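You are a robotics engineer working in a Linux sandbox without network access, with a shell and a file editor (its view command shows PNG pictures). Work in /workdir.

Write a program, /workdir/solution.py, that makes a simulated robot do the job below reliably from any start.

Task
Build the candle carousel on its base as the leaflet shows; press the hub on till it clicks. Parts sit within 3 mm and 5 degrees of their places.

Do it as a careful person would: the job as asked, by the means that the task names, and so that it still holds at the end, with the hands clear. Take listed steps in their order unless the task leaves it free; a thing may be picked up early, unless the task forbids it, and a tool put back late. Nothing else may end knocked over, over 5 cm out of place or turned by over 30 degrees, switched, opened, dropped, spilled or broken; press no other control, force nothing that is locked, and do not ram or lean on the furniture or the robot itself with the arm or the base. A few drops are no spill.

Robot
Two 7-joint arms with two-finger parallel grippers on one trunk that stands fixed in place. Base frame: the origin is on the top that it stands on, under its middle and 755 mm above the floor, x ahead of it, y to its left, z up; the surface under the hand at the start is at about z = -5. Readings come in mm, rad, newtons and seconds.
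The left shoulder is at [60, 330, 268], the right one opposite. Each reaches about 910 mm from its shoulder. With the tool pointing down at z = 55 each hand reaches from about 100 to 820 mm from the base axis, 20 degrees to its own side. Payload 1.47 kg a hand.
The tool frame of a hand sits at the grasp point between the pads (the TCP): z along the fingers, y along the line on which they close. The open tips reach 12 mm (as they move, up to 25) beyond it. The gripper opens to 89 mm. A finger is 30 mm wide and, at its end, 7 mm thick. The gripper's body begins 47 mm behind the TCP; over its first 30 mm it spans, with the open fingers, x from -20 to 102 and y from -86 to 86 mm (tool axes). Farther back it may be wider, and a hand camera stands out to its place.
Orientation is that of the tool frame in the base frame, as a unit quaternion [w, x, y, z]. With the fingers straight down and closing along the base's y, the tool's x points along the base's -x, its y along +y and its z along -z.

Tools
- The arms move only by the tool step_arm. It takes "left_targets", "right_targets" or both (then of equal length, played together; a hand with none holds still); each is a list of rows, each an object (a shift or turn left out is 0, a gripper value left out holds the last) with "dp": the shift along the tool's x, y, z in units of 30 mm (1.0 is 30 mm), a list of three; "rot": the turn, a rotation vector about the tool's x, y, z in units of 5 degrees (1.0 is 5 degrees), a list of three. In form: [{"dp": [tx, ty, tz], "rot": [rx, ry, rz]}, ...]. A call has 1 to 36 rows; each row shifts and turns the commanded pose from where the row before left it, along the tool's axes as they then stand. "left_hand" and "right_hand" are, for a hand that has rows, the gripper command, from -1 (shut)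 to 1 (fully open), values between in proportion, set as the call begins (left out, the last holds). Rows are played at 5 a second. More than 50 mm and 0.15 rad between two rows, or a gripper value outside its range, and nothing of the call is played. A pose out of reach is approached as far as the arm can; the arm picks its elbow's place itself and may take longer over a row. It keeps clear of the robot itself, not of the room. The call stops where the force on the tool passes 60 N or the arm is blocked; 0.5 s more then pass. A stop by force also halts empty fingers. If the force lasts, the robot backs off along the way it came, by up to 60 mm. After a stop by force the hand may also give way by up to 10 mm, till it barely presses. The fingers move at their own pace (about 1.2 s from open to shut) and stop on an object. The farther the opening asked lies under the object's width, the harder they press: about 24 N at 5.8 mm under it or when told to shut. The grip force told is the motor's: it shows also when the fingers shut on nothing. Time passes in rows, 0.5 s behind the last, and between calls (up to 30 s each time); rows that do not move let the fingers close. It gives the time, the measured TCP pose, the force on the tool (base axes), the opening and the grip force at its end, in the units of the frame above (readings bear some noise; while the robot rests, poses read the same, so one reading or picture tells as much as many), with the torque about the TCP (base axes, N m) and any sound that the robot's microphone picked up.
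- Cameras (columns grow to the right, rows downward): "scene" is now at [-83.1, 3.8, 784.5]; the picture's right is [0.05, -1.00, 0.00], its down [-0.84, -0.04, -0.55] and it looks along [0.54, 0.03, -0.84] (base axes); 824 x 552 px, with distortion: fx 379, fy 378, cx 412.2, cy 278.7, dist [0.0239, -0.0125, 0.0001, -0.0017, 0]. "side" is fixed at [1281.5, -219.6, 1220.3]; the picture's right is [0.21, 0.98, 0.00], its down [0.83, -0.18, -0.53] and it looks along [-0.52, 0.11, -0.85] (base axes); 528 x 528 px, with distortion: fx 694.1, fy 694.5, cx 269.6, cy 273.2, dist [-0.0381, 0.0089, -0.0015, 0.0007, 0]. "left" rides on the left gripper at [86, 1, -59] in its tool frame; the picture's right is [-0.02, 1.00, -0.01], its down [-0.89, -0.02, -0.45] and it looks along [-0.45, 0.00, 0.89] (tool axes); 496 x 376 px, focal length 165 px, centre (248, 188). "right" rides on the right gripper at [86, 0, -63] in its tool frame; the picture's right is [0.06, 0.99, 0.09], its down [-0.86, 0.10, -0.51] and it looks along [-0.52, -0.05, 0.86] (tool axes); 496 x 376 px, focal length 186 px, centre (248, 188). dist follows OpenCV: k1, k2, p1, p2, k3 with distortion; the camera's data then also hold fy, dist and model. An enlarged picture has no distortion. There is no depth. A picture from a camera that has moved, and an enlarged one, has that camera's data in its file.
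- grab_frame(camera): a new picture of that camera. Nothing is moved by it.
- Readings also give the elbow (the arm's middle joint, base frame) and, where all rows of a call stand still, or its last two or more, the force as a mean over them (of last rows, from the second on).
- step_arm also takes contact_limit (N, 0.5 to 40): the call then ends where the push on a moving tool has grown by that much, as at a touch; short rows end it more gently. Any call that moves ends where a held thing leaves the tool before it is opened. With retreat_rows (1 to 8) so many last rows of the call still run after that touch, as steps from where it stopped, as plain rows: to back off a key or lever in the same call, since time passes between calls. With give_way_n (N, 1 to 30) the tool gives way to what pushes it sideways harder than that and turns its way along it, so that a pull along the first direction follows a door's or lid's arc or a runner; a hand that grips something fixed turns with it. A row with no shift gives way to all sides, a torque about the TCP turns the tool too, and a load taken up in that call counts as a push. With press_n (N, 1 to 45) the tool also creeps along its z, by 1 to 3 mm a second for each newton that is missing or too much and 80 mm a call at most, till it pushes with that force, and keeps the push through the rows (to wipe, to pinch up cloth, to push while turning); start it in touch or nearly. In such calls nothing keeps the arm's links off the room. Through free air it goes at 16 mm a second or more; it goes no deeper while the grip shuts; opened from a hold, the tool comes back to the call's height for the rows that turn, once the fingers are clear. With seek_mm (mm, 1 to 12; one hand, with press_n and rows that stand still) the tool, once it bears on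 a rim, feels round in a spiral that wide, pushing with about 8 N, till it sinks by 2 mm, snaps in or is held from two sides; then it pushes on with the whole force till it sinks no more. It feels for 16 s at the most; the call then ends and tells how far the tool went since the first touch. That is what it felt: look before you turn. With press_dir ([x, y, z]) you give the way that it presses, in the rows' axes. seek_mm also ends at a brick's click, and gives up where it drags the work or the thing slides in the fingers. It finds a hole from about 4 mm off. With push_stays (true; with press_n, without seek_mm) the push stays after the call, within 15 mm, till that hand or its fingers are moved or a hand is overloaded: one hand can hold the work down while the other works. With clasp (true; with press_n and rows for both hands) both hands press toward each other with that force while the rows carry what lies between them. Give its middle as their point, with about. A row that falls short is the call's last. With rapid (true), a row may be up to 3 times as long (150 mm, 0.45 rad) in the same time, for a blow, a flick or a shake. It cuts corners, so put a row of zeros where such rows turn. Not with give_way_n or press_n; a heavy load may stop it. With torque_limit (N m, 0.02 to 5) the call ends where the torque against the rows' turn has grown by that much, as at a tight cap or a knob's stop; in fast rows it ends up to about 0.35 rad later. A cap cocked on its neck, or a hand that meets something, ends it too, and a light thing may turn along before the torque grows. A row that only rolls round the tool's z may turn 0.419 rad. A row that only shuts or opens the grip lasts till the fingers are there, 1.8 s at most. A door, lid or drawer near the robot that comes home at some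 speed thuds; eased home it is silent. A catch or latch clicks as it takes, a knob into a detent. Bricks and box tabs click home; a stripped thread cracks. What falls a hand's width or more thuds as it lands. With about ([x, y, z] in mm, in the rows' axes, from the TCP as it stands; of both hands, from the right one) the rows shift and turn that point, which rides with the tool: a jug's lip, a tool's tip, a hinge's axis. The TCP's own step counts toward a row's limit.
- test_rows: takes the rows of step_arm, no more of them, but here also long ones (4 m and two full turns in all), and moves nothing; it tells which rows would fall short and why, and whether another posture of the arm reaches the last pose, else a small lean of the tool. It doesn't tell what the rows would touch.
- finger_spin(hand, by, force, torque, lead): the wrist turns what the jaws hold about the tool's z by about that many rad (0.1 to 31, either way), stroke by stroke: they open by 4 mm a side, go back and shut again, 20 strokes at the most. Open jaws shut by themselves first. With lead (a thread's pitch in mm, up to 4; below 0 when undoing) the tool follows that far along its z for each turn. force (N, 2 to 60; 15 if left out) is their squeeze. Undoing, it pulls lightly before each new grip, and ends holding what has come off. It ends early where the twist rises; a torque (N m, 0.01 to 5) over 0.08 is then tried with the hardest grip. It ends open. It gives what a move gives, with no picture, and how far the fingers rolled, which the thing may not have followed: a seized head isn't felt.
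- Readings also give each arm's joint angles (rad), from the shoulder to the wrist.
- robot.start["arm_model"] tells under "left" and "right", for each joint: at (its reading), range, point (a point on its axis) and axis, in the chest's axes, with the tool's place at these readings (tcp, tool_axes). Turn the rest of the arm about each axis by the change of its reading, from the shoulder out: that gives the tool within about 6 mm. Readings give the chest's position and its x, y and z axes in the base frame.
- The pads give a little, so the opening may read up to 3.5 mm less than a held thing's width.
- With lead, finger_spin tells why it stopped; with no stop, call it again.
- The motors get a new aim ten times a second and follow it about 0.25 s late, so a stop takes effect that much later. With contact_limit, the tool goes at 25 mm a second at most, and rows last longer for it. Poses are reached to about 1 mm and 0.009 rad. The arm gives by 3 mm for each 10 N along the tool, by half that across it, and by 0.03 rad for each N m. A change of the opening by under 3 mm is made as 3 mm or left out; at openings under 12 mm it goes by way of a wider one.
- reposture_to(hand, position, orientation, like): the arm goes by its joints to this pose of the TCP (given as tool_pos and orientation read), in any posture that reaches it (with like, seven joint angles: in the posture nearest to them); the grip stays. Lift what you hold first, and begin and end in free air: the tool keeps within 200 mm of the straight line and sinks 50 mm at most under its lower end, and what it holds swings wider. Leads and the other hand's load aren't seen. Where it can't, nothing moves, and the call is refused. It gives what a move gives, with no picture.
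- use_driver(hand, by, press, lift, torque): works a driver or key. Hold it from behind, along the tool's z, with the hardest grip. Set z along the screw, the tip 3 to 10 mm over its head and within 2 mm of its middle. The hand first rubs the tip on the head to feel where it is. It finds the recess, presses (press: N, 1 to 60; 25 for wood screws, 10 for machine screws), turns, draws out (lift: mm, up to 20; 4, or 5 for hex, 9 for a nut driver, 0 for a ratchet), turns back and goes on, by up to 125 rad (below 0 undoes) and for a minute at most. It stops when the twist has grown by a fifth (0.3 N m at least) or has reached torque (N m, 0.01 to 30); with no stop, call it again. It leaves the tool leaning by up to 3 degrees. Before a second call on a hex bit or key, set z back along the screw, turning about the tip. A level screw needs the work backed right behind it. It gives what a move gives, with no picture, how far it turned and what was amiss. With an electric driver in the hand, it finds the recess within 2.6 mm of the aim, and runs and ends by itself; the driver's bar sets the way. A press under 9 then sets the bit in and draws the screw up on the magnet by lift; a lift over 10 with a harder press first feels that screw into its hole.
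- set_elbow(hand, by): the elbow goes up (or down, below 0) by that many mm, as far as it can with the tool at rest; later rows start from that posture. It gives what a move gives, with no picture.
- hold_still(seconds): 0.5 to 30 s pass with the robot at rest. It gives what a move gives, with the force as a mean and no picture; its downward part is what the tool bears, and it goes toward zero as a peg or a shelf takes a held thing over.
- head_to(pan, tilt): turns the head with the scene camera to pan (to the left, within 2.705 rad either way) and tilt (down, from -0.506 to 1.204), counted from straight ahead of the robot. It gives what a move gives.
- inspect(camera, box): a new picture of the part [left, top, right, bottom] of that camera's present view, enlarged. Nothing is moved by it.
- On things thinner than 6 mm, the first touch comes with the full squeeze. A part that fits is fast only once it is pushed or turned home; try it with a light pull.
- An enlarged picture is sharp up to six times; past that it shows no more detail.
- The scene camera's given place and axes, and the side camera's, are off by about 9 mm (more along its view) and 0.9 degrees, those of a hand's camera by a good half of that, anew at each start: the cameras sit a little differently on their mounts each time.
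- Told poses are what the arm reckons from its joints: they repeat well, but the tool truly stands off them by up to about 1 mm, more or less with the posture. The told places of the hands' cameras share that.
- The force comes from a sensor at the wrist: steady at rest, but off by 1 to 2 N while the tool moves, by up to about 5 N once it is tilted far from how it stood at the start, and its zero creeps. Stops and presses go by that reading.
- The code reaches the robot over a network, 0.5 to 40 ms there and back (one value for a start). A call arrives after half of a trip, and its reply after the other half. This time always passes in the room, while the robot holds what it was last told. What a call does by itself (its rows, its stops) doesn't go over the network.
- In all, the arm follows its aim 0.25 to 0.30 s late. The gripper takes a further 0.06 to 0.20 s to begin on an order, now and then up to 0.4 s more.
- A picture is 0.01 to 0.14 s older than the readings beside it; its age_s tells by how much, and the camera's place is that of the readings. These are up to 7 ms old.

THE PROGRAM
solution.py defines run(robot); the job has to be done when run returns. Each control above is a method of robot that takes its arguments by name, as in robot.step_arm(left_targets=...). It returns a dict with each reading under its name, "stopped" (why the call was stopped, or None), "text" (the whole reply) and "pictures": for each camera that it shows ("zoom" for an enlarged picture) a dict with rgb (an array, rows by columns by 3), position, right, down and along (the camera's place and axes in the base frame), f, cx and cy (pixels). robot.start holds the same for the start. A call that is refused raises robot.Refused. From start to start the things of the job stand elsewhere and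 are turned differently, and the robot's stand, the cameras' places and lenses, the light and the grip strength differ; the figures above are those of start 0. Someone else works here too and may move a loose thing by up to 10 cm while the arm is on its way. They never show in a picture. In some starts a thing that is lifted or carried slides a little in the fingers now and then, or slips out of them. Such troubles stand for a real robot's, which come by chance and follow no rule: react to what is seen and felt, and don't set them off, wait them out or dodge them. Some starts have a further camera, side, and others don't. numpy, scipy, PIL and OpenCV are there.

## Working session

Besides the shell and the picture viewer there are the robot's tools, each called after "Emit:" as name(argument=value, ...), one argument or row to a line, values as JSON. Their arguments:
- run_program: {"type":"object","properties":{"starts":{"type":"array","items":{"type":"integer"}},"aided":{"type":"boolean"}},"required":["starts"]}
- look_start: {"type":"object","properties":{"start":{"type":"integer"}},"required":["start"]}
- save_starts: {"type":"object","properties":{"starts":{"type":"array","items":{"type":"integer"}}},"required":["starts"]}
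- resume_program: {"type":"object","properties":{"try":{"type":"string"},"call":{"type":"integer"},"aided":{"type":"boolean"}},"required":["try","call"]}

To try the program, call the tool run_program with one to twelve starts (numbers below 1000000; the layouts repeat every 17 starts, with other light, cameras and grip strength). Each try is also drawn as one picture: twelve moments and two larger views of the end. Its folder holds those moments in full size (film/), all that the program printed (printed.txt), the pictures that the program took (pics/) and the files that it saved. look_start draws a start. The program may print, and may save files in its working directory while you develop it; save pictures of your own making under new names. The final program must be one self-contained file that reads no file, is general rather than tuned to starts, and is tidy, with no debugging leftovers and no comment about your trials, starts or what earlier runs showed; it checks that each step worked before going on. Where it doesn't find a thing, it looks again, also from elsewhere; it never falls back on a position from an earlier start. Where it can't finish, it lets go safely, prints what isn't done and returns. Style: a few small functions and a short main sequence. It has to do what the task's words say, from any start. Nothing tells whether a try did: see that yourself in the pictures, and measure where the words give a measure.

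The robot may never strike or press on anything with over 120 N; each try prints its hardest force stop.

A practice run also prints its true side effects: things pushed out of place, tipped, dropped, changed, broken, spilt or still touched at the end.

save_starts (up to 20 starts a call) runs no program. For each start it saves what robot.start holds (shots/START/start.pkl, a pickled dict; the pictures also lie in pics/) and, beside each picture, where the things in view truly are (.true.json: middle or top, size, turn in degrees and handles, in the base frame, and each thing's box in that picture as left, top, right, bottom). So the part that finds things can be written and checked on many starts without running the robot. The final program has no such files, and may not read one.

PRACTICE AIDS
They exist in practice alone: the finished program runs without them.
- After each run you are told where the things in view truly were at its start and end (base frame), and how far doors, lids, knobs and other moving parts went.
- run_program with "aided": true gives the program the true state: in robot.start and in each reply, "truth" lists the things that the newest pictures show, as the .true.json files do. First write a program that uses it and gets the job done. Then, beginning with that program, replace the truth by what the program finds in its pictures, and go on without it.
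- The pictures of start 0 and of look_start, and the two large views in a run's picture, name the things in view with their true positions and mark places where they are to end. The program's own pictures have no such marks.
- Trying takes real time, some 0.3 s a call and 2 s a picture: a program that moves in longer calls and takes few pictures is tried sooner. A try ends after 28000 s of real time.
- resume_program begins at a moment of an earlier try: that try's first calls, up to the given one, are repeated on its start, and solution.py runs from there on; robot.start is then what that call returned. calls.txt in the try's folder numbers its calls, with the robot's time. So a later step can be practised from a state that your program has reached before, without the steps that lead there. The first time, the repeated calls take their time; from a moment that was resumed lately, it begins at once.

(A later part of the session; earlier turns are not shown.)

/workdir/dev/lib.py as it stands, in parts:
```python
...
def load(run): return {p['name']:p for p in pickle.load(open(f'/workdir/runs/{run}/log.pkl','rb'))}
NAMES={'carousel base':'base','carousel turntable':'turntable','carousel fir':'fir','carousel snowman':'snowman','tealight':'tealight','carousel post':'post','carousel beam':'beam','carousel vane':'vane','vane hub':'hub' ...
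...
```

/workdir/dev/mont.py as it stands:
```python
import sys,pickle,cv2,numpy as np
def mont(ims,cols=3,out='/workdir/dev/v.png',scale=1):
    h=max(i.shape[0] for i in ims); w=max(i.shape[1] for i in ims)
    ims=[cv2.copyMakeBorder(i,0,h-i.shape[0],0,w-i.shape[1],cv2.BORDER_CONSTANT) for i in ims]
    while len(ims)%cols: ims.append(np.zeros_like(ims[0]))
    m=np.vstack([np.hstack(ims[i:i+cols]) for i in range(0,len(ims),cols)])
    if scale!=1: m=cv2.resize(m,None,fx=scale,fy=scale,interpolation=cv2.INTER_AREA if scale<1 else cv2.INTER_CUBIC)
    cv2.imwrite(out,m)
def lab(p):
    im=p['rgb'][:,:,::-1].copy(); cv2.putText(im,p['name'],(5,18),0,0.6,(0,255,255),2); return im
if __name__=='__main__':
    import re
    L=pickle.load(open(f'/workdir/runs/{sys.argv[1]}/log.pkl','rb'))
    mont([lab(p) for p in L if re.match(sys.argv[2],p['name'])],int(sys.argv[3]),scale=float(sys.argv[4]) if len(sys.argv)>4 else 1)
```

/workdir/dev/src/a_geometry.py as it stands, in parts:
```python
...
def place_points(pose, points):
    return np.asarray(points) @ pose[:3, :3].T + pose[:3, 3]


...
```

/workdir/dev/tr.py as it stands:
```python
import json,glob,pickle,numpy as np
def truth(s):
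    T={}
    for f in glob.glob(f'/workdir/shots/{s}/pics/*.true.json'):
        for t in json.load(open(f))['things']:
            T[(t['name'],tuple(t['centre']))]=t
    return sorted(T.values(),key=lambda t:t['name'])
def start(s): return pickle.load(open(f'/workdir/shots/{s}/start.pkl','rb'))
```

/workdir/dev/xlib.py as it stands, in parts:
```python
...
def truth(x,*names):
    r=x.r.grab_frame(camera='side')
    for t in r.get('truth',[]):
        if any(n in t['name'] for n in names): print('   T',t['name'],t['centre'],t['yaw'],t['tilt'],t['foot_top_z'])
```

```bash
cd /workdir/dev; cat src/c_vision.py src/d_search.py lib.py
```

```text
# ---------------------------------------------------------------- pictures

class Thing:
    """Something in the room, as far as it is known."""

    def __init__(self, kind, pose, shape=None):
        self.kind, self.pose, self.shape = kind, pose, shape or SHAPES[kind]

    @property
    def middle(self):
        return place_points(self.pose, self.shape.middle)

    def local(self, points):
        return (points - self.pose[:3, 3]) @ self.pose[:3, :3]

    def hides(self, eye, points):
        rays = points - eye
        share = np.clip((rays @ (self.middle - eye)) / (rays ** 2).sum(1), 0, 1)
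        hidden = norm(eye + share[:, None] * rays - self.middle, axis=1) < self.shape.radius
        if hidden.any():
            hidden[hidden] = self.shape.crossed(self.local(eye), self.local(points[hidden])).any(1)
        return hidden


ANY = -999, 999
COLOURS = {  # ranges of hue (degrees), saturation and brightness
    'brown': ((14, 44), (0.42, 1), (0.12, 0.78)), 'brass': ((-5, 50), (0.6, 1), (0.2, 1)),
    'wood': ((22, 52), (0.27, 0.82), (0.3, 1)), 'red': ((-20, 21), (0.5, 1), (0.22, 1)),
    'green': ((100, 145), (0.52, 1), (0.14, 0.65)), 'mat': ((100, 165), (0.2, 0.8), (0.1, 0.6)),
    'white': (ANY, (0, 0.26), (0.42, 1)), 'grey': (ANY, (0, 0.24), (0.2, 0.85)),
    'black': (ANY, (0, 0.5), (0, 0.3)), 'card': (ANY, (0, 0.36), (0.25, 1)),
}


def likeness(rgb, colour):
    """How well each pixel suits the colour, from 0 to 1."""
    hue, saturation, brightness = cv2.split(cv2.cvtColor(rgb / np.float32(255), cv2.COLOR_RGB2HSV))
    result = 1.0
    for value, (low, high), fade in zip((wrap(hue - 120) + 120, saturation, brightness), COLOURS[colour],
                                        (12, 0.1, 0.1)):
        result = result * np.clip(1 + np.minimum(value - low, high - value) / fade, 0, 1)
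    return result


def edge_value(step, inner=None, outer=None):
    """What an edge counts for, given how well its two sides suit the colour expected inside."""
    value = step ** 2 / (step ** 2 + 14 ** 2)
    return value if inner is None else value * (0.12 + 0.88 * inner) * (1 - 0.35 * outer)


def sample(image, pixels):
    return cv2.remap(image, pixels.astype(np.float32), None, cv2.INTER_LINEAR, borderMode=cv2.BORDER_REPLICATE)


class View:
    """A picture with its camera, and the parts of the robot that stand before it."""

    def __init__(self, rgb, pose, focal, centre, blockers=()):
        self.rgb, self.pose, self.focal, self.centre = rgb, pose, focal, np.array(centre)
        self.blockers = list(blockers)
        self.size = np.array(rgb.shape[1::-1])
        self.levels = {}

    @property
    def eye(self):
        return self.pose[:3, 3]

    def project(self, points):
        seen = (points - self.eye) @ self.pose[:3, :3]
        return self.centre + self.focal * seen[..., :2] / np.maximum(seen[..., 2:], 1)

    def shows(self, points, border=3):
        pixels = self.project(points)
        return ((pixels > border) & (pixels < self.size - 1 - border)).all(-1)

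    def level(self, blur):
        """The blurred picture and its edge tensor, scaled to read the height of a step."""
        if blur not in self.levels:
            smooth = cv2.GaussianBlur(self.rgb.astype(np.float32), (0, 0), blur)
            gain = np.hypot(blur, 1.0) * 0.31
            dx, dy = cv2.Sobel(smooth, -1, 1, 0, scale=gain), cv2.Sobel(smooth, -1, 0, 1, scale=gain)
            self.levels[blur] = smooth, np.dstack([(dx * dx - dy * dy).sum(2), 2 * (dx * dy).sum(2)])
        return self.levels[blur]


def view_of(picture, mount=STILL, blockers=()):
    axes = Rotation.from_matrix(np.c_[picture['right'], picture['down'], picture['along']]).as_matrix()
    centre = picture['cx'] - 0.5, picture['cy'] - 0.5
    return View(picture['rgb'], pose_of(picture['position'], axes) @ mount, picture['f'], centre, blockers)


def from_above(views, floor, low, high, pixel):
    """Pictures from one camera place, redrawn as one that looks straight down on the floor."""
    eye = views[0].eye
    x, y = np.meshgrid(np.arange(low[0], high[0], pixel), np.arange(high[1], low[1], -pixel))
    ground = np.dstack([x, y, np.full(x.shape, floor)])
    rgb, best = np.zeros((*x.shape, 3), np.uint8), np.full(x.shape, -np.inf)
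    for view in views:
        pixels = view.project(ground)
        inside = np.minimum(np.minimum(pixels, view.size - pixels).min(2), 3) + view.focal * 1e-4
        blur = 0.4 * pixel * view.focal / norm(np.r_[(low + high) / 2, floor] - eye)
        better = inside > best
        rgb[better], best[better] = sample(cv2.GaussianBlur(view.rgb, (0, 0), blur), pixels)[better], inside[better]
    centre = (eye[0] - low[0]) / pixel, (high[1] - eye[1]) / pixel
    return View(rgb, pose_of(eye) @ turn('x', 180), (eye[2] - floor) / pixel, centre, views[0].blockers)


# ---------------------------------------------------------------- matching shapes to edges

BLURS = 0.8, 1.5, 3.0


class Match:
    """The edges of a view that lie across the outline of a thing, up to reach (mm) from it."""

    def __init__(self, thing, view, reach, others):
        per_mm = view.focal / ((thing.middle - view.eye) @ view.pose[:3, 2])
        step = max(thing.shape.radius / 30, 1.0, 2 / per_mm)
        points, outward, colours = thing.shape.outline(thing.local(view.eye), step)
        points, outward = place_points(thing.pose, points), outward @ thing.pose[:3, :3].T
        seen = view.shows(points)
        for other in [*others, *view.blockers]:
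            if other is not thing:
                seen[seen] = ~other.hides(view.eye, points[seen])
        self.share = seen.mean() if len(seen) else 0.0
        self.view, self.points, self.colours = view, points[seen], colours[seen]
        self.normals = unit(outward[seen] @ view.pose[:3, :2])
        self.spread = max(0.8, reach * per_mm / 2)
        self.offsets = np.linspace(-3, 3, 33) * self.spread
        self.strength = self.edges() if seen.any() else np.zeros((0, len(self.offsets)))

    def edges(self):
        blur = min(BLURS, key=lambda value: abs(value - self.spread / 4))
        smooth, tensor = self.view.level(blur)
        normals = self.normals[:, None]
        pixels = self.view.project(self.points)[:, None] + self.offsets[:, None] * normals
        doubled = np.dstack([normals[..., 0] ** 2 - normals[..., 1] ** 2, 2 * normals[..., 0] * normals[..., 1]])
        step = np.sqrt(np.maximum((sample(tensor, pixels) * doubled).sum(2), 0))
        peak = np.zeros(step.shape, bool)
        peak[:, 1:-1] = (step[:, 1:-1] > step[:, :-2]) & (step[:, 1:-1] >= step[:, 2:])
        inner, outer = (sample(smooth, pixels + side * (1 + 1.5 * blur) * normals) for side in (-1, 1))
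        for colour in set(self.colours):
            rows = self.colours == colour
            sides = [likeness(side[rows], colour) for side in (inner, outer) if colour in COLOURS]
            step[rows] = edge_value(step[rows], *sides)
        return step * peak

    def pull(self, moved):
        """For outline points moved by so many pixels: how far to their edges, and how surely."""
        weights = self.strength * np.exp(-0.5 * ((self.offsets - moved[:, None]) / self.spread) ** 2)
        sure = weights.max(1, initial=0)
        weights = weights ** 2
        return (weights @ self.offsets) / (weights.sum(1) + 1e-12) - moved, sure

    def slopes(self, frame):
        """How the outline moves in the picture with a small twist in the given frame."""
        view = self.view
        seen = (self.points - view.eye) @ view.pose[:3, :3]
        lean = (self.normals * seen[:, :2]).sum(1) / seen[:, 2]
        across = (np.c_[self.normals, -lean] * view.focal / seen[:, 2:]) @ view.pose[:3, :3].T
        return np.c_[across @ frame[:3, :3], np.cross(self.points - frame[:3, 3], across) @ frame[:3, :3]]


def leeway(mm, degrees):
    """Expected errors of a pose, for three shifts and three turns."""
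    return np.maximum(np.r_[np.broadcast_to(mm, 3), np.radians(np.broadcast_to(degrees, 3))], 1e-5)


def fit(things, views, errors, reach, others=(), frame=None, mount_errors=leeway(0, 0)):
    """Moves the things as one body till their outlines lie on the edges of the views.

    With mount_errors the cameras are corrected too, all alike; that correction is returned.
    """
    frame = pose_of(things[0].middle) if frame is None else frame
    scale, total = np.r_[errors, mount_errors], np.zeros(12)
    poses, cameras = [thing.pose for thing in things], [view.pose for view in views]
    for factor in 0.6 ** np.arange(max(3, 1 + int(np.log(reach / 0.3) / 0.51))):
        matches = [Match(thing, view, reach * factor, [*things, *others]) for view in views for thing in things]
        slopes = [np.c_[match.slopes(frame), -match.slopes(match.view.pose)] * scale for match in matches]
        step = np.zeros(12)
        for _ in range(4):
            normal, right = np.eye(12), -(total + step)
            for match, slope in zip(matches, slopes):
                way, sure = match.pull(slope @ step)
                weighted = slope.T * sure / (2 * match.spread) ** 2
                normal, right = normal + weighted @ slope, right + weighted @ way
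            step += np.linalg.solve(normal, right)
        total += step
        motion, mount = frame @ twist((total * scale)[:6]) @ inv(frame), twist((total * scale)[6:])
        for thing, pose in zip(things, poses):
            thing.pose = motion @ pose
        for view, pose in zip(views, cameras):
            view.pose = pose @ mount
    return mount


def agreement(thing, views, others=(), reach=0.8):
    """How well the views bear out the thing, from 0 to 1."""
    matches = [Match(thing, view, reach, others) for view in views]
    sure = np.concatenate([match.pull(np.zeros(len(match.points)))[1] for match in matches])
    share = max(match.share for match in matches)
    return sure.mean() * min(1.0, share / 0.4) if len(sure) else 0.0


# ---------------------------------------------------------------- searching a picture

DIRECTIONS = 16


class Chart:
    """A view from above, with maps of where it shows edges of each colour and direction."""

    def __init__(self, views, floor, low, high, slack=3.0):
        self.floor, self.low, self.high, self.slack = floor, np.array(low, float), np.array(high, float), slack
        self.pixel = slack / 2
        self.view = from_above(views, floor, self.low, self.high, self.pixel)
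        self.maps = {}

    def edge_maps(self, colour):
        if colour not in self.maps:
            smooth, tensor = self.view.level(BLURS[0])
            suits = likeness(smooth, colour) if colour in COLOURS else None
            layers = []
            for angle in np.arange(DIRECTIONS) * 2 * np.pi / DIRECTIONS:
                step = np.sqrt(np.maximum(tensor @ np.float32([np.cos(2 * angle), np.sin(2 * angle)]), 0))
                sides = [cv2.warpAffine(suits, np.c_[np.eye(2), [way * np.cos(angle), way * np.sin(angle)]],
                                        self.view.size) for way in (1.6, -1.6) if suits is not None]
                near = cv2.dilate(edge_value(step, *sides), np.ones((3, 3), np.uint8))
                layers.append(np.pad(cv2.blur(near, (3, 3))[1:-1, 1:-1] * 255, 1).astype(np.uint8))
            self.maps[colour] = np.array(layers)
        return self.maps[colour]

    def scores(self, kind, rest, xs, ys):
        """How well the outline of the kind, lying so, meets the edges at each grid point."""
        view, rest = self.view, shift(z=self.floor) @ rest
        eye = place_points(inv(shift(xs.mean(), ys.mean()) @ rest), view.eye)
        points, outward, colours = rough_outline(kind, *np.round(6 * unit(eye - SHAPES[kind].middle)))
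        points, outward = place_points(rest, points), outward @ rest[:3, :3].T
        scale = view.focal / np.maximum(view.eye[2] - points[:, 2:], 20)
        columns = view.centre[0] + scale * (points[:, :1] + xs - view.eye[0])
        rows = view.centre[1] - scale * (points[:, 1:2] + ys - view.eye[1])
        columns, rows = (np.clip(a + 0.5, 0, n - 1).astype(np.int32) for a, n in zip((columns, rows), view.size))
        layer = np.round(np.arctan2(-outward[:, 1], outward[:, 0]) * DIRECTIONS / 2 / np.pi).astype(np.int32)
        rows = (layer[:, None] % DIRECTIONS * view.size[1] + rows) * view.size[0]
        total = sum(self.edge_maps(colour).take(rows[colours == colour, None, :] + columns[colours == colour, :, None])
                    .sum(0, np.uint16) for colour in set(colours))
        return total / (255 * len(points))

    def search(self, kind, count, within=lambda spot: True):
        """The likeliest poses of the kind, a few for each place."""
        step, found = self.slack, []
        side = min(50 * step, (self.view.eye[2] - self.floor) / 3)
        for x, y in itertools.product(*(np.arange(a, b, side) for a, b in zip(self.low, self.high))):
            if not within(np.array([x + side / 2, y + side / 2, self.floor])):
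                continue
            xs, ys = x + np.arange(0, side, step), y + np.arange(0, side, step)
            for ways in rest_poses(kind, self.slack):
                scores = np.array([self.scores(kind, way, xs, ys) for way in ways])
                best = scores.max(0)
                for i, j in zip(*np.nonzero((best == cv2.dilate(best, np.ones((9, 9)))) & (best > 0.2))):
                    found.append((best[i, j], shift(xs[i], ys[j], self.floor) @ ways[scores[:, i, j].argmax()]))
        return [Thing(kind, pose) for _, pose in sorted(found, key=lambda item: -item[0])[:count]]


@functools.cache
def rough_outline(kind, *direction):
    shape = SHAPES[kind]
    eye = shape.middle + unit(np.array(direction) + 0.01) * (500 + shape.radius)
    outline = shape.outline(eye, shape.radius / 40)
    chosen = np.linspace(0, len(outline[0]) - 1, 48).astype(int)
    return [values[chosen] for values in outline]


@functools.cache
def rest_poses(kind, slack):
    """For each way the kind can lie, its poses all round, centred over the origin."""
    shape, poses = SHAPES[kind], []
    step = min(30, np.degrees(3 * slack / shape.radius))
    for pitch, roll in RESTS.get(kind, [(0, 0)]):
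        rest = turn('y', pitch) @ turn('x', roll)
        x, y, _ = place_points(rest, shape.middle)
        rest = shift(-x, -y, -place_points(rest, shape.corners)[:, 2].min()) @ rest
        period = 360 if pitch % 180 else PERIODS.get(kind, 360)
        poses.append([turn('z', yaw) @ rest for yaw in np.arange(0, period + 0.1, step)])
    return poses


def settle(thing, views, others, reach=5):
    """Fits a thing that rests on something. Only a vane leans freely; the rest mostly stand or lie."""
    lean = 12 if thing.kind == 'vane' else 5 if tilt_of(thing.pose) > 10 else 1
    fit([thing], views, leeway((reach, reach, 4), (lean, lean, 15)), reach, others)
    return agreement(thing, views, others)


def pick_out(candidates, views, others, limits):
    """The best borne out of the candidates; no edge counts for two of them."""
    view, chosen = views[0], []
    claimed = np.zeros(view.rgb.shape[:2], np.uint8)
    for score, thing in sorted(((settle(c, views, others), c) for c in candidates), key=lambda item: -item[0]):
        pixels = view.project(Match(thing, view, 1, others).points).round().astype(int)
        if len(pixels) and sum(t.kind == thing.kind for t in chosen) < limits[thing.kind]:
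            thing.score = score * (1 - claimed[pixels[:, 1], pixels[:, 0]].mean())
            if thing.score > 0.36:
                chosen.append(thing)
                for pixel in pixels:
                    cv2.circle(claimed, pixel.tolist(), 2, 1, -1)
    return chosen
import glob,pickle,sys,time,json
for _f in sorted(glob.glob('/workdir/dev/src/*.py')): exec(compile(open(_f).read(),_f,'exec'))
from mont import mont
np.set_printoptions(precision=2,suppress=True,linewidth=170)
def load(run): return {p['name']:p for p in pickle.load(open(f'/workdir/runs/{run}/log.pkl','rb'))}
NAMES={'carousel base':'base','carousel turntable':'turntable','carousel fir':'fir','carousel snowman':'snowman','tealight':'tealight','carousel post':'post','carousel beam':'beam','carousel vane':'vane','vane hub':'hub'}
import tr
def true_things(T):
    out=[]
    for t in T:
        if t['name'] not in NAMES: continue
        k=NAMES[t['name']]; mid={'base':(0,0,24),'vane':(46.5,0,3.5)}.get(k,(0,0,t['size'][2]/2))
        th=Thing(k,pose_of(t['centre'])@turn('z',t['yaw'])@turn('y',t['tilt'] if k=='vane' and t['tilt']<4 else 0)@shift(*-np.array(mid,float))); th.t=t; th.mid=np.array(mid,float); out.append(th)
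    return out
def draw(view,things,sc=1,others=(),txt=True):
    im=cv2.resize(view.rgb[:,:,::-1],None,fx=sc,fy=sc,interpolation=cv2.INTER_CUBIC)
    for t in things:
        if (t.middle-view.eye)@view.pose[:3,2]<5: continue
        m=Match(t,view,1,[*things,*others])
        if not len(m.points): continue
        s=m.pull(np.zeros(len(m.points)))[1]
        for u,v in zip(view.project(m.points),s):
            x,y=((u+.5)*sc-.5).round().astype(int); im[y:y+1+(sc>1),x:x+1+(sc>1)]=(255,255,0) if v>.4 else (255,0,255)
        if txt and t.kind not in('holder',):
            x,y=(view.project(t.middle)*sc).astype(int); cv2.putText(im,f'{t.kind[:4]} {s.mean():.2f}',(int(x)+10,int(y)-15),0,.4,(0,255,255),1)
    return im
```

```bash
cd /workdir/dev; cat xlib.py; echo ------; cat m11.py; echo -----; cat t5.py; echo ----; cat tr.py; cat model.py | cut -c1-300
```

```text
import numpy as np, cv2, pickle, time
from scipy.spatial.transform import Rotation as Rot
np.set_printoptions(precision=2,suppress=True,linewidth=160)
STRICT=True
def R_of(q): return Rot.from_quat([q[1],q[2],q[3],q[0]]).as_matrix()
def q_of(R):
    q=Rot.from_matrix(R).as_quat(); return [float(q[3]),float(q[0]),float(q[1]),float(q[2])]
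def Rz(a): return Rot.from_euler('z',a,degrees=True).as_matrix()
def Ry(a): return Rot.from_euler('y',a,degrees=True).as_matrix()
def Rx(a): return Rot.from_euler('x',a,degrees=True).as_matrix()
DOWN=np.diag([-1.,1,-1])
def down(yaw=0,pitch=0,roll=0): return Rz(yaw)@DOWN@Ry(pitch)@Rx(roll)
class X:
    def __init__(s,robot): s.r=robot; s.last=robot.start; s.log=[]
    def pose(s,h): return np.array(s.last[h+'_tool_pos'],float),R_of(s.last[h+'_orientation'])
    def rows(s,h,p,R,step=30,astep=0.12):
        p0,R0=s.pose(h); p=np.array(p,float)
        rv=Rot.from_matrix(R0.T@R).as_rotvec()
        n=int(max(1,np.ceil(np.linalg.norm(p-p0)/step),np.ceil(np.linalg.norm(rv)/astep)))
        rows=[];Rk=R0
        for k in range(n):
            rows.append({'dp':(Rk.T@(p-p0)/n/30).tolist(),'rot':(rv/n/np.radians(5)).tolist()})
            Rk=Rk@Rot.from_rotvec(rv/n).as_matrix()
        return rows
    def step(s,h,rows,grip=None,**k):
        if grip is not None: k[h+'_hand']=grip
        s.last=s.r.step_arm(**{h+'_targets':rows},**k)
        if s.last['stopped']: print('STOPPED',s.last['stopped'][:70])
        return s.last
    def move(s,h,p,R=None,step=30,grip=None,**k):
        if R is None: R=s.pose(h)[1]
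        rows=s.rows(h,p,R,step)
        for i in range(0,len(rows),36): s.step(h,rows[i:i+36],grip,**k)
        p1,R1=s.pose(h)
        return p1-p,np.degrees(Rot.from_matrix(R1@R.T).as_rotvec())
    def grip(s,h,mm):
        return s.step(h,[{}],float(np.clip(mm/89*2-1,-1,1)))
    def state(s,h):
        L=s.last; return f"t{L['t']} p{np.array(L[h+'_tool_pos'])} F{np.array(L[h+'_force'])} M{np.array(L[h+'_moment'])} gap{L[h+'_finger_gap']} g{L[h+'_grasp_force']}"
    def keep(s,name,h,r,key):
        p=dict(r['pictures'][key]); p['name']=name; p['hand']=h; p['truth']=r.get('truth')
        if h in('left','right'): p['tool']=s.pose(h); p['gap']=s.last[h+'_finger_gap']; p['q']=s.last[h+'_joint angles']
        s.log.append(p); return p
    def shot(s,name,h):
        return s.keep(name,h,s.r.grab_frame(camera=h),h)
    def cam(s,h):
        if not hasattr(s,'c'+h): setattr(s,'c'+h,(s.r.grab_frame(camera=h)['pictures'][h],*s.pose(h)))
        c,p0,R0=getattr(s,'c'+h)
        p,R=s.pose(h); M=R@R0.T
        return dict(c,position=p+M@(c['position']-p0),right=M@c['right'],down=M@c['down'],along=M@c['along'])
    def zoom(s,name,h,P,half):
        c=s.cam(h); d=np.array(P)-c['position']; z=d@c['along']
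        u=c['cx']+c['f']*d@c['right']/z; v=c['cy']+c['f']*d@c['down']/z; w=half*c['f']/z
        box=[max(0,u-w*1.319),max(0,v-w),min(496,u+w*1.319),min(376,v+w)]
        return s.keep(name,h,s.r.inspect(camera=h,box=[int(round(b)) for b in box]),'zoom')
    def aim(s,h,P,dist,R):
        """camera looks at P from dist with tool orientation R"""
        c=s.cam(h); p,R0=s.pose(h); ct=R0.T@(c['position']-p); al=R0.T@c['along']
        return np.array(P)-R@(ct+dist*al)
    def save(s): pickle.dump(s.log,open('log.pkl','wb'))
class Kin:
    def __init__(s,start,h):
        m=start['arm_model'][h]; s.at=np.array(m['at']); s.range=np.array(m['range'])
        C=np.array(start['chest axes']).T; o=np.array(start['chest position'])
        s.pt=np.array(m['point'])@C.T+o; s.ax=np.array(m['axis'])@C.T; s.ax/=np.linalg.norm(s.ax,axis=1)[:,None]
        s.tcp=C@m['tcp']+o; s.R=C@np.array(m['tool_axes']).T
    def fk(s,q):
        Rs=Rot.from_rotvec(s.ax*(q-s.at)[:,None]).as_matrix(); R=np.eye(3); t=np.zeros(3); P=[];A=[]
        for i in range(7):
            P.append(R@s.pt[i]+t); A.append(R@s.ax[i]); t=t+R@(s.pt[i]-Rs[i]@s.pt[i]); R=R@Rs[i]
        return R@s.tcp+t,R@s.R,np.array(P),np.array(A)
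    def ik(s,p,R,q3=0.):
        az=np.arctan2(p[1]-s.pt[0][1],p[0]-s.pt[0][0])
        q=np.array([az*s.ax[0][2],0,q3,1.8,0,1.3,0]); 
        _,R0,_,A=s.fk(q); x=R0.T@R[:,0]; q[6]=np.arctan2(x[1],x[0])*np.sign(A[6]@R0[:,2])
        for it in range(40):
            t,Rq,P,A=s.fk(q); e=np.r_[(p-t)/300,Rot.from_matrix(R@Rq.T).as_rotvec()]
            if np.abs(e).max()<1e-3: break
            J=np.vstack([np.cross(A,t-P).T/300,A.T]); J[:,2]=0
            d=J.T@np.linalg.solve(J@J.T+1e-3*np.eye(6),e); q+=d*min(1,.5/np.abs(d).max())
        else: return None
        q[6]=(q[6]+np.pi)%(2*np.pi)-np.pi
        return q
def goto(x,h,p,R):
    q=Kin(x.r.start,h).ik(np.array(p,float),R)
    try:
        x.last=x.r.reposture_to(hand=h,position=[float(v) for v in p],orientation=q_of(R),**({} if q is None else {'like':q.tolist()}))
    except x.r.Refused as e:
        print('REFUSED',p,q,e)
        if STRICT: raise SystemError('refused')
        return False
    p1,R1=x.pose(h)
    return True
def sound(x):
    return [l for l in x.last['text'].split('\n') if not any(l.startswith(k) for k in('t:','left_','right_','chest','head','left joints','right joints'))]
def exact(x,h,p,R,n=3):
    """closed loop on the measured pose"""
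    x.move(h,p,R); 
    for i in range(n):
        x.step(h,[{}]); p1,R1=x.pose(h)
        if np.abs(p1-p).max()<.25: break
        x.move(h,p,R)
def pick(x,h,p,R,width,gap=None,up=70):
    p=np.array(p,float)
    goto(x,h,p+[0,0,up+60],R); x.grip(h,gap or width+22); x.move(h,p+[0,0,10],R); exact(x,h,p,R,1)
    x.step(h,[{}],-1); print('grasp',x.state(h))
    x.move(h,p+[0,0,20],R,step=5); print('lift',x.state(h),sound(x)); x.move(h,p+[0,0,up+60],R)
def display(x,name,zrel,half):
    R=down(0); P=np.array([520,30,250.])
    goto(x,'left',P,R); x.last=x.r.hold_still(seconds=.5); C=P+[0,0,zrel]
    x.zoom(name+'own','left',C,half*.8)
    Rr=down(90,-63); goto(x,'right',x.aim('right',C,260,Rr),Rr); x.last=x.r.hold_still(seconds=.5)
    for k,R in (('a',down(0)),('b',down(90)),('c',down(0,0,0)@Rx(0))):
        if k=='c': R=Rx(-50)@down(0)
        x.move('left',C+R@[0,0,zrel],R); x.last=x.r.hold_still(seconds=.5)
        p=x.zoom(name+k,'right',C,half); p['other']=x.pose('left'); p['ogap']=x.last['left_finger_gap']
    x.move('left',P,down(0)); goto(x,'right',[400,-450,330],down(-20))
def insert(x,h,p,R,start=22,press=12):
    p=np.array(p,float)
    goto(x,h,p+[0,0,start+60],R); exact(x,h,p+[0,0,start],R)
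    print('above',x.state(h))
    x.move(h,p-[0,0,3],R,step=3,contact_limit=5); print('touch',x.state(h),x.pose(h)[0]-p,sound(x))
    x.step(h,[{}]*5,press_n=press,press_dir=list(R.T@[0,0,-1.])); print('press',x.state(h),x.pose(h)[0]-p,sound(x))
def release(x,h,gap):
    x.grip(h,gap); print('open',x.state(h),sound(x)); p,R=x.pose(h); x.move(h,p-70*R[:,2],R); x.move(h,x.pose(h)[0]+[0,0,60],R)
def truth(x,*names):
    r=x.r.grab_frame(camera='side')
    for t in r.get('truth',[]):
        if any(n in t['name'] for n in names): print('   T',t['name'],t['centre'],t['yaw'],t['tilt'],t['foot_top_z'])
------
from meas import *
import xlib,tr
G=load('015_start0'); kl=np.load('kleft0b.npy'); st=tr.start(0); K=xlib.Kin(st,'right')
def links(q):
    """frames of links, such that coordinates are those of the zero posture relative to the shoulder"""
    def chain(q):
        Rs=Rot.from_rotvec(K.ax*(q-K.at)[:,None]).as_matrix(); T=np.eye(4); out=[]
        for i in range(7):
            S=np.eye(4); S[:3,:3]=Rs[i]; S[:3,3]=K.pt[i]-Rs[i]@K.pt[i]; T=T@S; out.append(T)
        return out
    O=np.eye(4); O[:3,3]=K.pt[0]
    return [a@np.linalg.inv(b)@O for a,b in zip(chain(np.array(q)),chain(np.zeros(7)))]
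t,R,P,A=K.fk(np.zeros(7)); print(P-K.pt[0],A,t-K.pt[0],R)
t,R,P,A=xlib.Kin(st,'left').fk(np.zeros(7)); print(P-xlib.Kin(st,'left').pt[0],A,R)
# link, from, to, r
CAP=[(0,(0,0,-110),(0,0,0),48),(0,(0,0,0),(0,-25,0),48),(1,(0,0,0),(0,78,0),48),(1,(0,78,0),(0,65,115),46),(1,(0,65,115),(0,0,150),46),(2,(0,0,150),(0,0,215),44),
(2,(0,0,215),(52,-25,293),44),(3,(52,-25,293),(52,65,293),44),(3,(52,65,293),(-20,55,385),44),(3,(-20,55,385),(-25,0,430),42),(4,(-25,0,430),(-25,0,520),40),(4,(-25,0,520),(-25,-55,590),34),(4,(-25,-55,590),(-25,-55,635),38),
(5,(-25,-50,635),(-25,30,635),40),(5,(-25,0,635),(-101,0,625),40),(5,(-101,0,625),(-101,0,700),40)]
def show(p,k,q):
    im=p['rgb'][:,:,::-1].copy(); L=links(q); C,Rc=cam(p,k)
    for l,a,b,r in CAP:
        for s in (0,.5,1):
            c=L[l][:3,:3]@(np.array(a)*(1-s)+np.array(b)*s)+L[l][:3,3]; d=c-C; D=np.linalg.norm(d); d/=D
            u=np.cross(d,[0,0,1]); u/=np.linalg.norm(u); v=np.cross(d,u); an=np.arange(32)*np.pi/16
            uv=proj(p,k,c+r*(np.cos(an)[:,None]*u+np.sin(an)[:,None]*v)); cv2.polylines(im,[uv.round().astype(np.int32)],True,[(255,0,0),(0,0,255),(0,160,0)][l%3],1)
    return im
ims=[show(G[n],kl,G[n]['oq']) for n in('arm0','arm1','sh0','sh1')]+[show(G['side'],np.zeros(6),G['side']['oq']),show(G['scene'],np.zeros(6),G['scene']['oq'])[:,300:]]
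print(G['arm0']['oq'])
ims+=[show(dict(tr.start(i)['pictures']['scene']),np.zeros(6),tr.start(i)['right_joint angles'])[:,300:] for i in (0,)]+[show(dict(tr.start(i)['pictures']['side']),np.zeros(6),tr.start(i)['right_joint angles']) for i in (0,3)]
mont([cv2.resize(i,None,fx=1,fy=1) for i in ims],3)
-----
from lib import *
C=pickle.load(open('head_cal.pkl','rb')); B=pickle.load(open('big.pkl','rb')); D=[]
for s in (0,1,2,3,5,6,7,9,10,11):
    L=load(f'014_start{s}'); mount,TT=C[s]; V=[view_of(p,mount) for n,p in L.items() if n.startswith('tile')]
    z=[p for k,p in TT if k=='base'][0][2,3]
    D.append((from_above(V,z,np.array([0,-850.]),np.array([950,450.]),1.0),B[s][2][1]))
def shape(p):
    W,Lb,ang,xb,ry,rx,rz,fw=p
    top=96-np.tan(np.radians(ang))*rz-3
    rib=lambda y:np.array([(x,y+sd,z) for x,z in((88,3),(rx,3),(top,rz)) for sd in(-1.5,1.5)])
    return Shape(('card',place_points(shift(96)@turn('y',-ang),box(-4,0,-W,W,2,Lb))),('card',box(xb,96,-fw,fw,0,3)),*[('card',rib(y)) for y in(-ry,ry)])
def ev(p,reach):
    S=shape(p); sc=[];T=[]
    for v,pose in D:
        t=Thing('easel',pose.copy(),S); fit([t],[v],leeway((10,10,.1),(0,0,3)),8); sc.append(agreement(t,[v],reach=reach)); T.append(t)
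    return np.mean(sc),T
p=np.array([210,305,30,-96,150,-60,190,210.]); st=np.array([3,6,2,5,12,15,25,3.])
for it,reach in enumerate((5,5,3,2)):
    best,T=ev(p,reach)
    for i in range(8):
        for d in(1,-1):
            while True:
                q=p.copy(); q[i]+=d*st[i]; e,T2=ev(q,reach)
                if e>best+1e-3: best,p,T=e,q,T2
                else: break
    D=[(v,t.pose) for (v,_),t in zip(D,T)]; print(p,best); st*=.6
mont([draw(v,[t])[150:1150,:520] for (v,_),t in list(zip(D,T))[:4]],4,scale=.9)
----
import json,glob,pickle,numpy as np
def truth(s):
    T={}
    for f in glob.glob(f'/workdir/shots/{s}/pics/*.true.json'):
        for t in json.load(open(f))['things']:
            T[(t['name'],tuple(t['centre']))]=t
    return sorted(T.values(),key=lambda t:t['name'])
def start(s): return pickle.load(open(f'/workdir/shots/{s}/start.pkl','rb'))
MODEL= {'left': {'at': [0.85399, -0.25464, -0.38502, 2.08933, -0.09896, 1.28997, -2.63161], 'range': [[-3.05433, 3.05433], [-2.02458, 2.05949], [-3.05433, 3.05433], [-0.05236, 3.15905], [-3.05433, 3.05433], [-1.65806, 3.10669], [-3.05433, 3.05433]], 'point': [[60.0, 330.0, 0.0], [60.0, 330.0, 0.0], 
```

```bash
cd /workdir/dev; cat e9.py; cut -c1-150 all_truth.txt | head -50; ls ../runs ../shots
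```

```text
def lookat(x,h,eye,P,roll=0):
    c=x.cam(h); p,R0=x.pose(h); ct=R0.T@(c['position']-p)
    Rc=R0.T@np.array([c['right'],c['down'],c['along']]).T
    a=np.array(P,float)-eye; a/=np.linalg.norm(a); r=np.cross([0,0,1],a); r/=np.linalg.norm(r)
    R=np.array([r,np.cross(a,r),a]).T@Rz(roll)@Rc.T; U,_,V=np.linalg.svd(R); R=U@V
    return np.array(eye)-R@ct,R
def run(robot):
    global STRICT
    x=X(robot); STRICT=False
    x.move('right',[*x.pose('right')[0][:2],400])
    goto(x,'right',[640,-330,200],down(0))
    def rec(name,P=None,half=None):
        x.last=robot.hold_still(seconds=.5)
        p=x.zoom(name,'left',P,half); p['oq']=x.last['right_joint angles']; p['other']=x.pose('right'); p['ogap']=x.last['right_finger_gap']
    for i,(eye,P) in enumerate((([300,120,380],[330,-330,400]),([560,60,420],[330,-330,400]),([250,-50,640],[300,-330,380]))):
        if goto(x,'left',*lookat(x,'left',np.array(eye,float),P)): rec(f'arm{i}',P,300); rec(f'sh{i}',[80,-330,290],170)
    p=x.shot('side','side'); p['oq']=x.last['right_joint angles']
    p=x.shot('scene','scene'); p['oq']=x.last['right_joint angles']
    goto(x,'left',*lookat(x,'left',np.array([520,200,380.]),[520,-200,380]))
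    C=np.array([520,-200,300.])
    for yaw,gap in ((0,89),(-90,89),(-90,40),(-90,16),(-180,16),(-270,16)):
        goto(x,'right',C,down(yaw)); x.grip('right',gap); rec(f'g{yaw}_{gap}',C+[0,0,90],130)
    x.save()
== start 0 ['scene', 'right', 'left', 'side'] [433.9, 162.9, 296.2] [424.6, -184.8, 263.7] [('scene', (552, 824, 3), 379.0), ('right', (376, 496, 3), 
   carousel base [454.0, -78.0, 31.0] [200.0, 200.0, 48.0] -59.0 0 [7.0, 55.0] {}
   carousel beam [486.0, 179.0, 20.0] [170.0, 24.0, 12.0] -60.0 0 [14.0, 26.0] {}
   carousel fir [386.0, 57.0, 48.0] [28.0, 28.0, 73.0] 120.0 0 [12.0, 85.0] {}
   carousel post [325.0, 22.0, 73.0] [16.0, 16.0, 124.0] 120.0 0 [11.0, 135.0] {}
   carousel post [290.0, 83.0, 73.0] [16.0, 16.0, 124.0] 120.0 0 [11.0, 135.0] {}
   carousel snowman [351.0, 118.0, 43.0] [27.0, 27.0, 63.0] 120.0 0 [12.0, 75.0] {}
   carousel turntable [232.0, 214.0, 75.0] [100.0, 100.0, 136.0] -160.0 0 [7.0, 143.0] {}
   carousel vane [683.0, -195.0, 25.0] [107.0, 46.0, 35.0] -60.0 3 [4.0, 45.0] {}
   carousel vane [605.0, -240.0, 25.0] [107.0, 46.0, 35.0] -60.0 3 [4.0, 45.0] {}
   carousel vane [495.0, -276.0, 13.0] [107.0, 46.0, 35.0] -15.0 19 [-12.0, 37.0] {}
   carousel vane [780.0, -277.0, 15.0] [107.0, 46.0, 35.0] 148.0 6 [-7.0, 38.0] {}
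   carousel vane [678.0, -365.0, 25.0] [107.0, 46.0, 35.0] -60.0 3 [4.0, 45.0] {}
   carousel vane [600.0, -411.0, 25.0] [107.0, 46.0, 35.0] -60.0 3 [4.0, 45.0] {}
   tealight [442.0, 150.0, 18.0] [38.0, 38.0, 22.0] -94.0 0 [7.0, 29.0] {}
   tealight [374.0, 235.0, 18.0] [38.0, 38.0, 22.0] 17.0 0 [7.0, 29.0] {}
   vane hub [400.0, 341.0, 32.0] [74.0, 74.0, 50.0] -91.0 0 [7.0, 57.0] {}
== start 1 ['scene', 'right', 'left', 'side'] [384.1, 76.5, 316.3] [404.2, -225.4, 311.4] [('scene', (552, 824, 3), 387.4), ('right', (376, 496, 3), 1
   carousel base [513.0, -173.0, 36.0] [200.0, 200.0, 48.0] 81.0 0 [12.0, 60.0] {}
   carousel beam [668.0, 40.0, 25.0] [170.0, 24.0, 12.0] -101.0 0 [19.0, 31.0] {}
   carousel fir [542.0, -24.0, 48.0] [28.0, 28.0, 73.0] 101.0 0 [12.0, 85.0] {}
   carousel post [451.0, 10.0, 77.0] [16.0, 16.0, 124.0] -43.0 0 [15.0, 139.0] {}
   carousel post [461.0, 79.0, 77.0] [16.0, 16.0, 124.0] 82.0 0 [15.0, 139.0] {}
   carousel snowman [502.0, 51.0, 43.0] [27.0, 27.0, 63.0] -129.0 0 [12.0, 75.0] {}
   carousel turntable [522.0, 174.0, 80.0] [100.0, 100.0, 136.0] -180.0 0 [12.0, 148.0] {}
   carousel vane [595.0, -383.0, 29.0] [107.0, 46.0, 35.0] -98.0 3 [8.0, 49.0] {}
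   carousel vane [506.0, -370.0, 29.0] [107.0, 46.0, 35.0] -98.0 3 [8.0, 49.0] {}
   carousel vane [417.0, -356.0, 29.0] [107.0, 46.0, 35.0] -98.0 3 [8.0, 49.0] {}
   carousel vane [574.0, -526.0, 29.0] [107.0, 46.0, 35.0] -98.0 3 [8.0, 49.0] {}
   carousel vane [485.0, -513.0, 29.0] [107.0, 46.0, 35.0] -98.0 3 [8.0, 49.0] {}
   carousel vane [396.0, -500.0, 29.0] [107.0, 46.0, 35.0] -98.0 3 [8.0, 49.0] {}
   tealight [602.0, -1.0, 22.0] [38.0, 38.0, 22.0] 107.0 0 [12.0, 33.0] {}
   tealight [618.0, 109.0, 22.0] [38.0, 38.0, 22.0] -147.0 0 [12.0, 33.0] {}
   vane hub [702.0, 238.0, 37.0] [74.0, 74.0, 50.0] 161.0 0 [12.0, 62.0] {}
== start 2 ['scene', 'right', 'left', 'side'] [373.2, 120.1, 367.8] [345.6, -184.2, 334.3] [('scene', (552, 824, 3), 403.4), ('right', (376, 496, 3), 
   carousel base [502.0, -71.0, 33.0] [200.0, 200.0, 48.0] -168.0 0 [9.0, 57.0] {}
   carousel beam [611.0, 187.0, 22.0] [170.0, 24.0, 12.0] 116.0 0 [16.0, 28.0] {}
   carousel fir [704.0, -76.0, 45.0] [28.0, 28.0, 73.0] -145.0 0 [9.0, 82.0] {}
   carousel post [422.0, 71.0, 74.0] [16.0, 16.0, 124.0] 82.0 0 [12.0, 136.0] {}
   carousel post [407.0, 140.0, 74.0] [16.0, 16.0, 124.0] 28.0 0 [12.0, 136.0] {}
   carousel snowman [671.0, 32.0, 40.0] [27.0, 27.0, 63.0] 131.0 0 [9.0, 72.0] {}
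   carousel turntable [435.0, 337.0, 77.0] [100.0, 100.0, 136.0] -69.0 0 [9.0, 145.0] {}
   carousel vane [726.0, -211.0, 17.0] [107.0, 46.0, 35.0] 124.0 7 [-5.0, 39.0] {}
   carousel vane [606.0, -265.0, 26.0] [107.0, 46.0, 35.0] -78.0 3 [5.0, 47.0] {}
   carousel vane [465.0, -316.0, 10.0] [107.0, 46.0, 35.0] -79.0 12 [-17.0, 37.0] {}
   carousel vane [725.0, -388.0, 26.0] [107.0, 46.0, 35.0] -78.0 3 [5.0, 46.0] {}
   carousel vane [637.0, -407.0, 26.0] [107.0, 46.0, 35.0] -78.0 3 [5.0, 46.0] {}
   carousel vane [549.0, -425.0, 26.0] [107.0, 46.0, 35.0] -78.0 3 [5.0, 46.0] {}
   tealight [569.0, 168.0, 19.0] [38.0, 38.0, 22.0] 177.0 0 [9.0, 30.0] {}
   tealight [396.0, 182.0, 19.0] [38.0, 38.0, 22.0] -98.0 0 [9.0, 30.0] {}
../runs:
002_start1
003_start0
005_start0
006_start0
007_start0
008_start0
009_start0
010_start0
011_start0
012_start0
013_start0
014_start0
014_start1
014_start10
014_start11
014_start2
014_start3
014_start4
014_start5
014_start6
014_start7
014_start8
014_start9
015_start0

../shots:
0
1
10
1000
11
12
123456
13
14
15
16
17
18
19
2
20
21
22
23
3
32
34
4
49
5
5000
6
7
77777
8
9
999999
```

View /workdir/start0/pics/000_side.png

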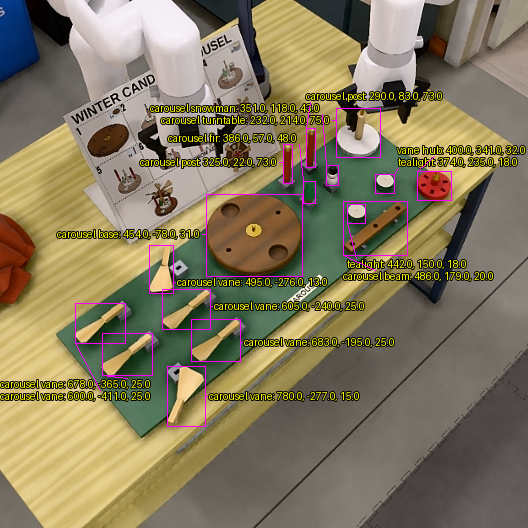

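View /workdir/start0/pics/000_scene.png

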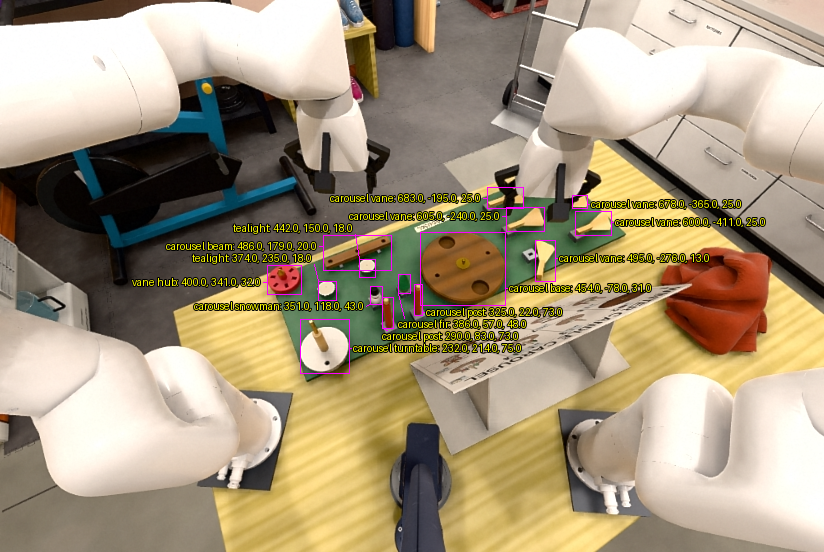

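```bash
cd /workdir/dev; cat mont.py; cat > lay.py <<'EOF'
from lib import *
ims=[]
B=pickle.load(open('big.pkl','rb'))
for s in range(17):
    T=tr.truth(s); im=np.full((330,480,3),255,np.uint8)
    P=lambda x,y:(int((500-y)*.36),int((900-x)*.36))
    for sy in(330,-330): cv2.circle(im,P(60,sy),18,(0,0,0),1); cv2.circle(im,P(60,sy),int(720*.36),(200,200,200),1)
    for t in T:
        if t['name'] not in NAMES: continue
        k=NAMES[t['name']]; c=t['centre']; col={'base':(0,70,130),'vane':(0,160,200),'fir':(0,150,0),'snowman':(0,0,0),'post':(0,0,255),'hub':(200,0,200),'tealight':(150,150,150),'beam':(0,70,130),'turntable':(200,100,0)}[k]
        if k in('vane','beam'):
            d=np.array([np.cos(np.radians(t['yaw'])),np.sin(np.radians(t['yaw']))])*t['size'][0]/2
            cv2.arrowedLine(im,P(*(c[:2]-d)),P(*(c[:2]+d)),col if t['tilt']<4 else (0,0,0),2)
        else: cv2.circle(im,P(*c[:2]),int(t['size'][0]*.18),col,-1 if t['tilt']>4 else 1)
        if t['tilt']>4: cv2.putText(im,str(int(t['tilt'])),P(c[0]+10,c[1]-15),0,.35,(0,0,255))
    if s in B:
        e=B[s][2][1]; q=place_points(e,[(96,-213,0),(96,213,0),(-54,213,0),(-54,-213,0)])
        cv2.polylines(im,[np.array([P(*p[:2]) for p in q])],True,(255,0,0))
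    cv2.putText(im,str(s),(5,20),0,.6,(0,0,0)); ims.append(im)
mont(ims,4)
EOF
python lay.py
```

```text
import sys,pickle,cv2,numpy as np
def mont(ims,cols=3,out='/workdir/dev/v.png',scale=1):
    h=max(i.shape[0] for i in ims); w=max(i.shape[1] for i in ims)
    ims=[cv2.copyMakeBorder(i,0,h-i.shape[0],0,w-i.shape[1],cv2.BORDER_CONSTANT) for i in ims]
    while len(ims)%cols: ims.append(np.zeros_like(ims[0]))
    m=np.vstack([np.hstack(ims[i:i+cols]) for i in range(0,len(ims),cols)])
    if scale!=1: m=cv2.resize(m,None,fx=scale,fy=scale,interpolation=cv2.INTER_AREA if scale<1 else cv2.INTER_CUBIC)
    cv2.imwrite(out,m)
def lab(p):
    im=p['rgb'][:,:,::-1].copy(); cv2.putText(im,p['name'],(5,18),0,0.6,(0,255,255),2); return im
if __name__=='__main__':
    import re
    L=pickle.load(open(f'/workdir/runs/{sys.argv[1]}/log.pkl','rb'))
    mont([lab(p) for p in L if re.match(sys.argv[2],p['name'])],int(sys.argv[3]),scale=float(sys.argv[4]) if len(sys.argv)>4 else 1)
```

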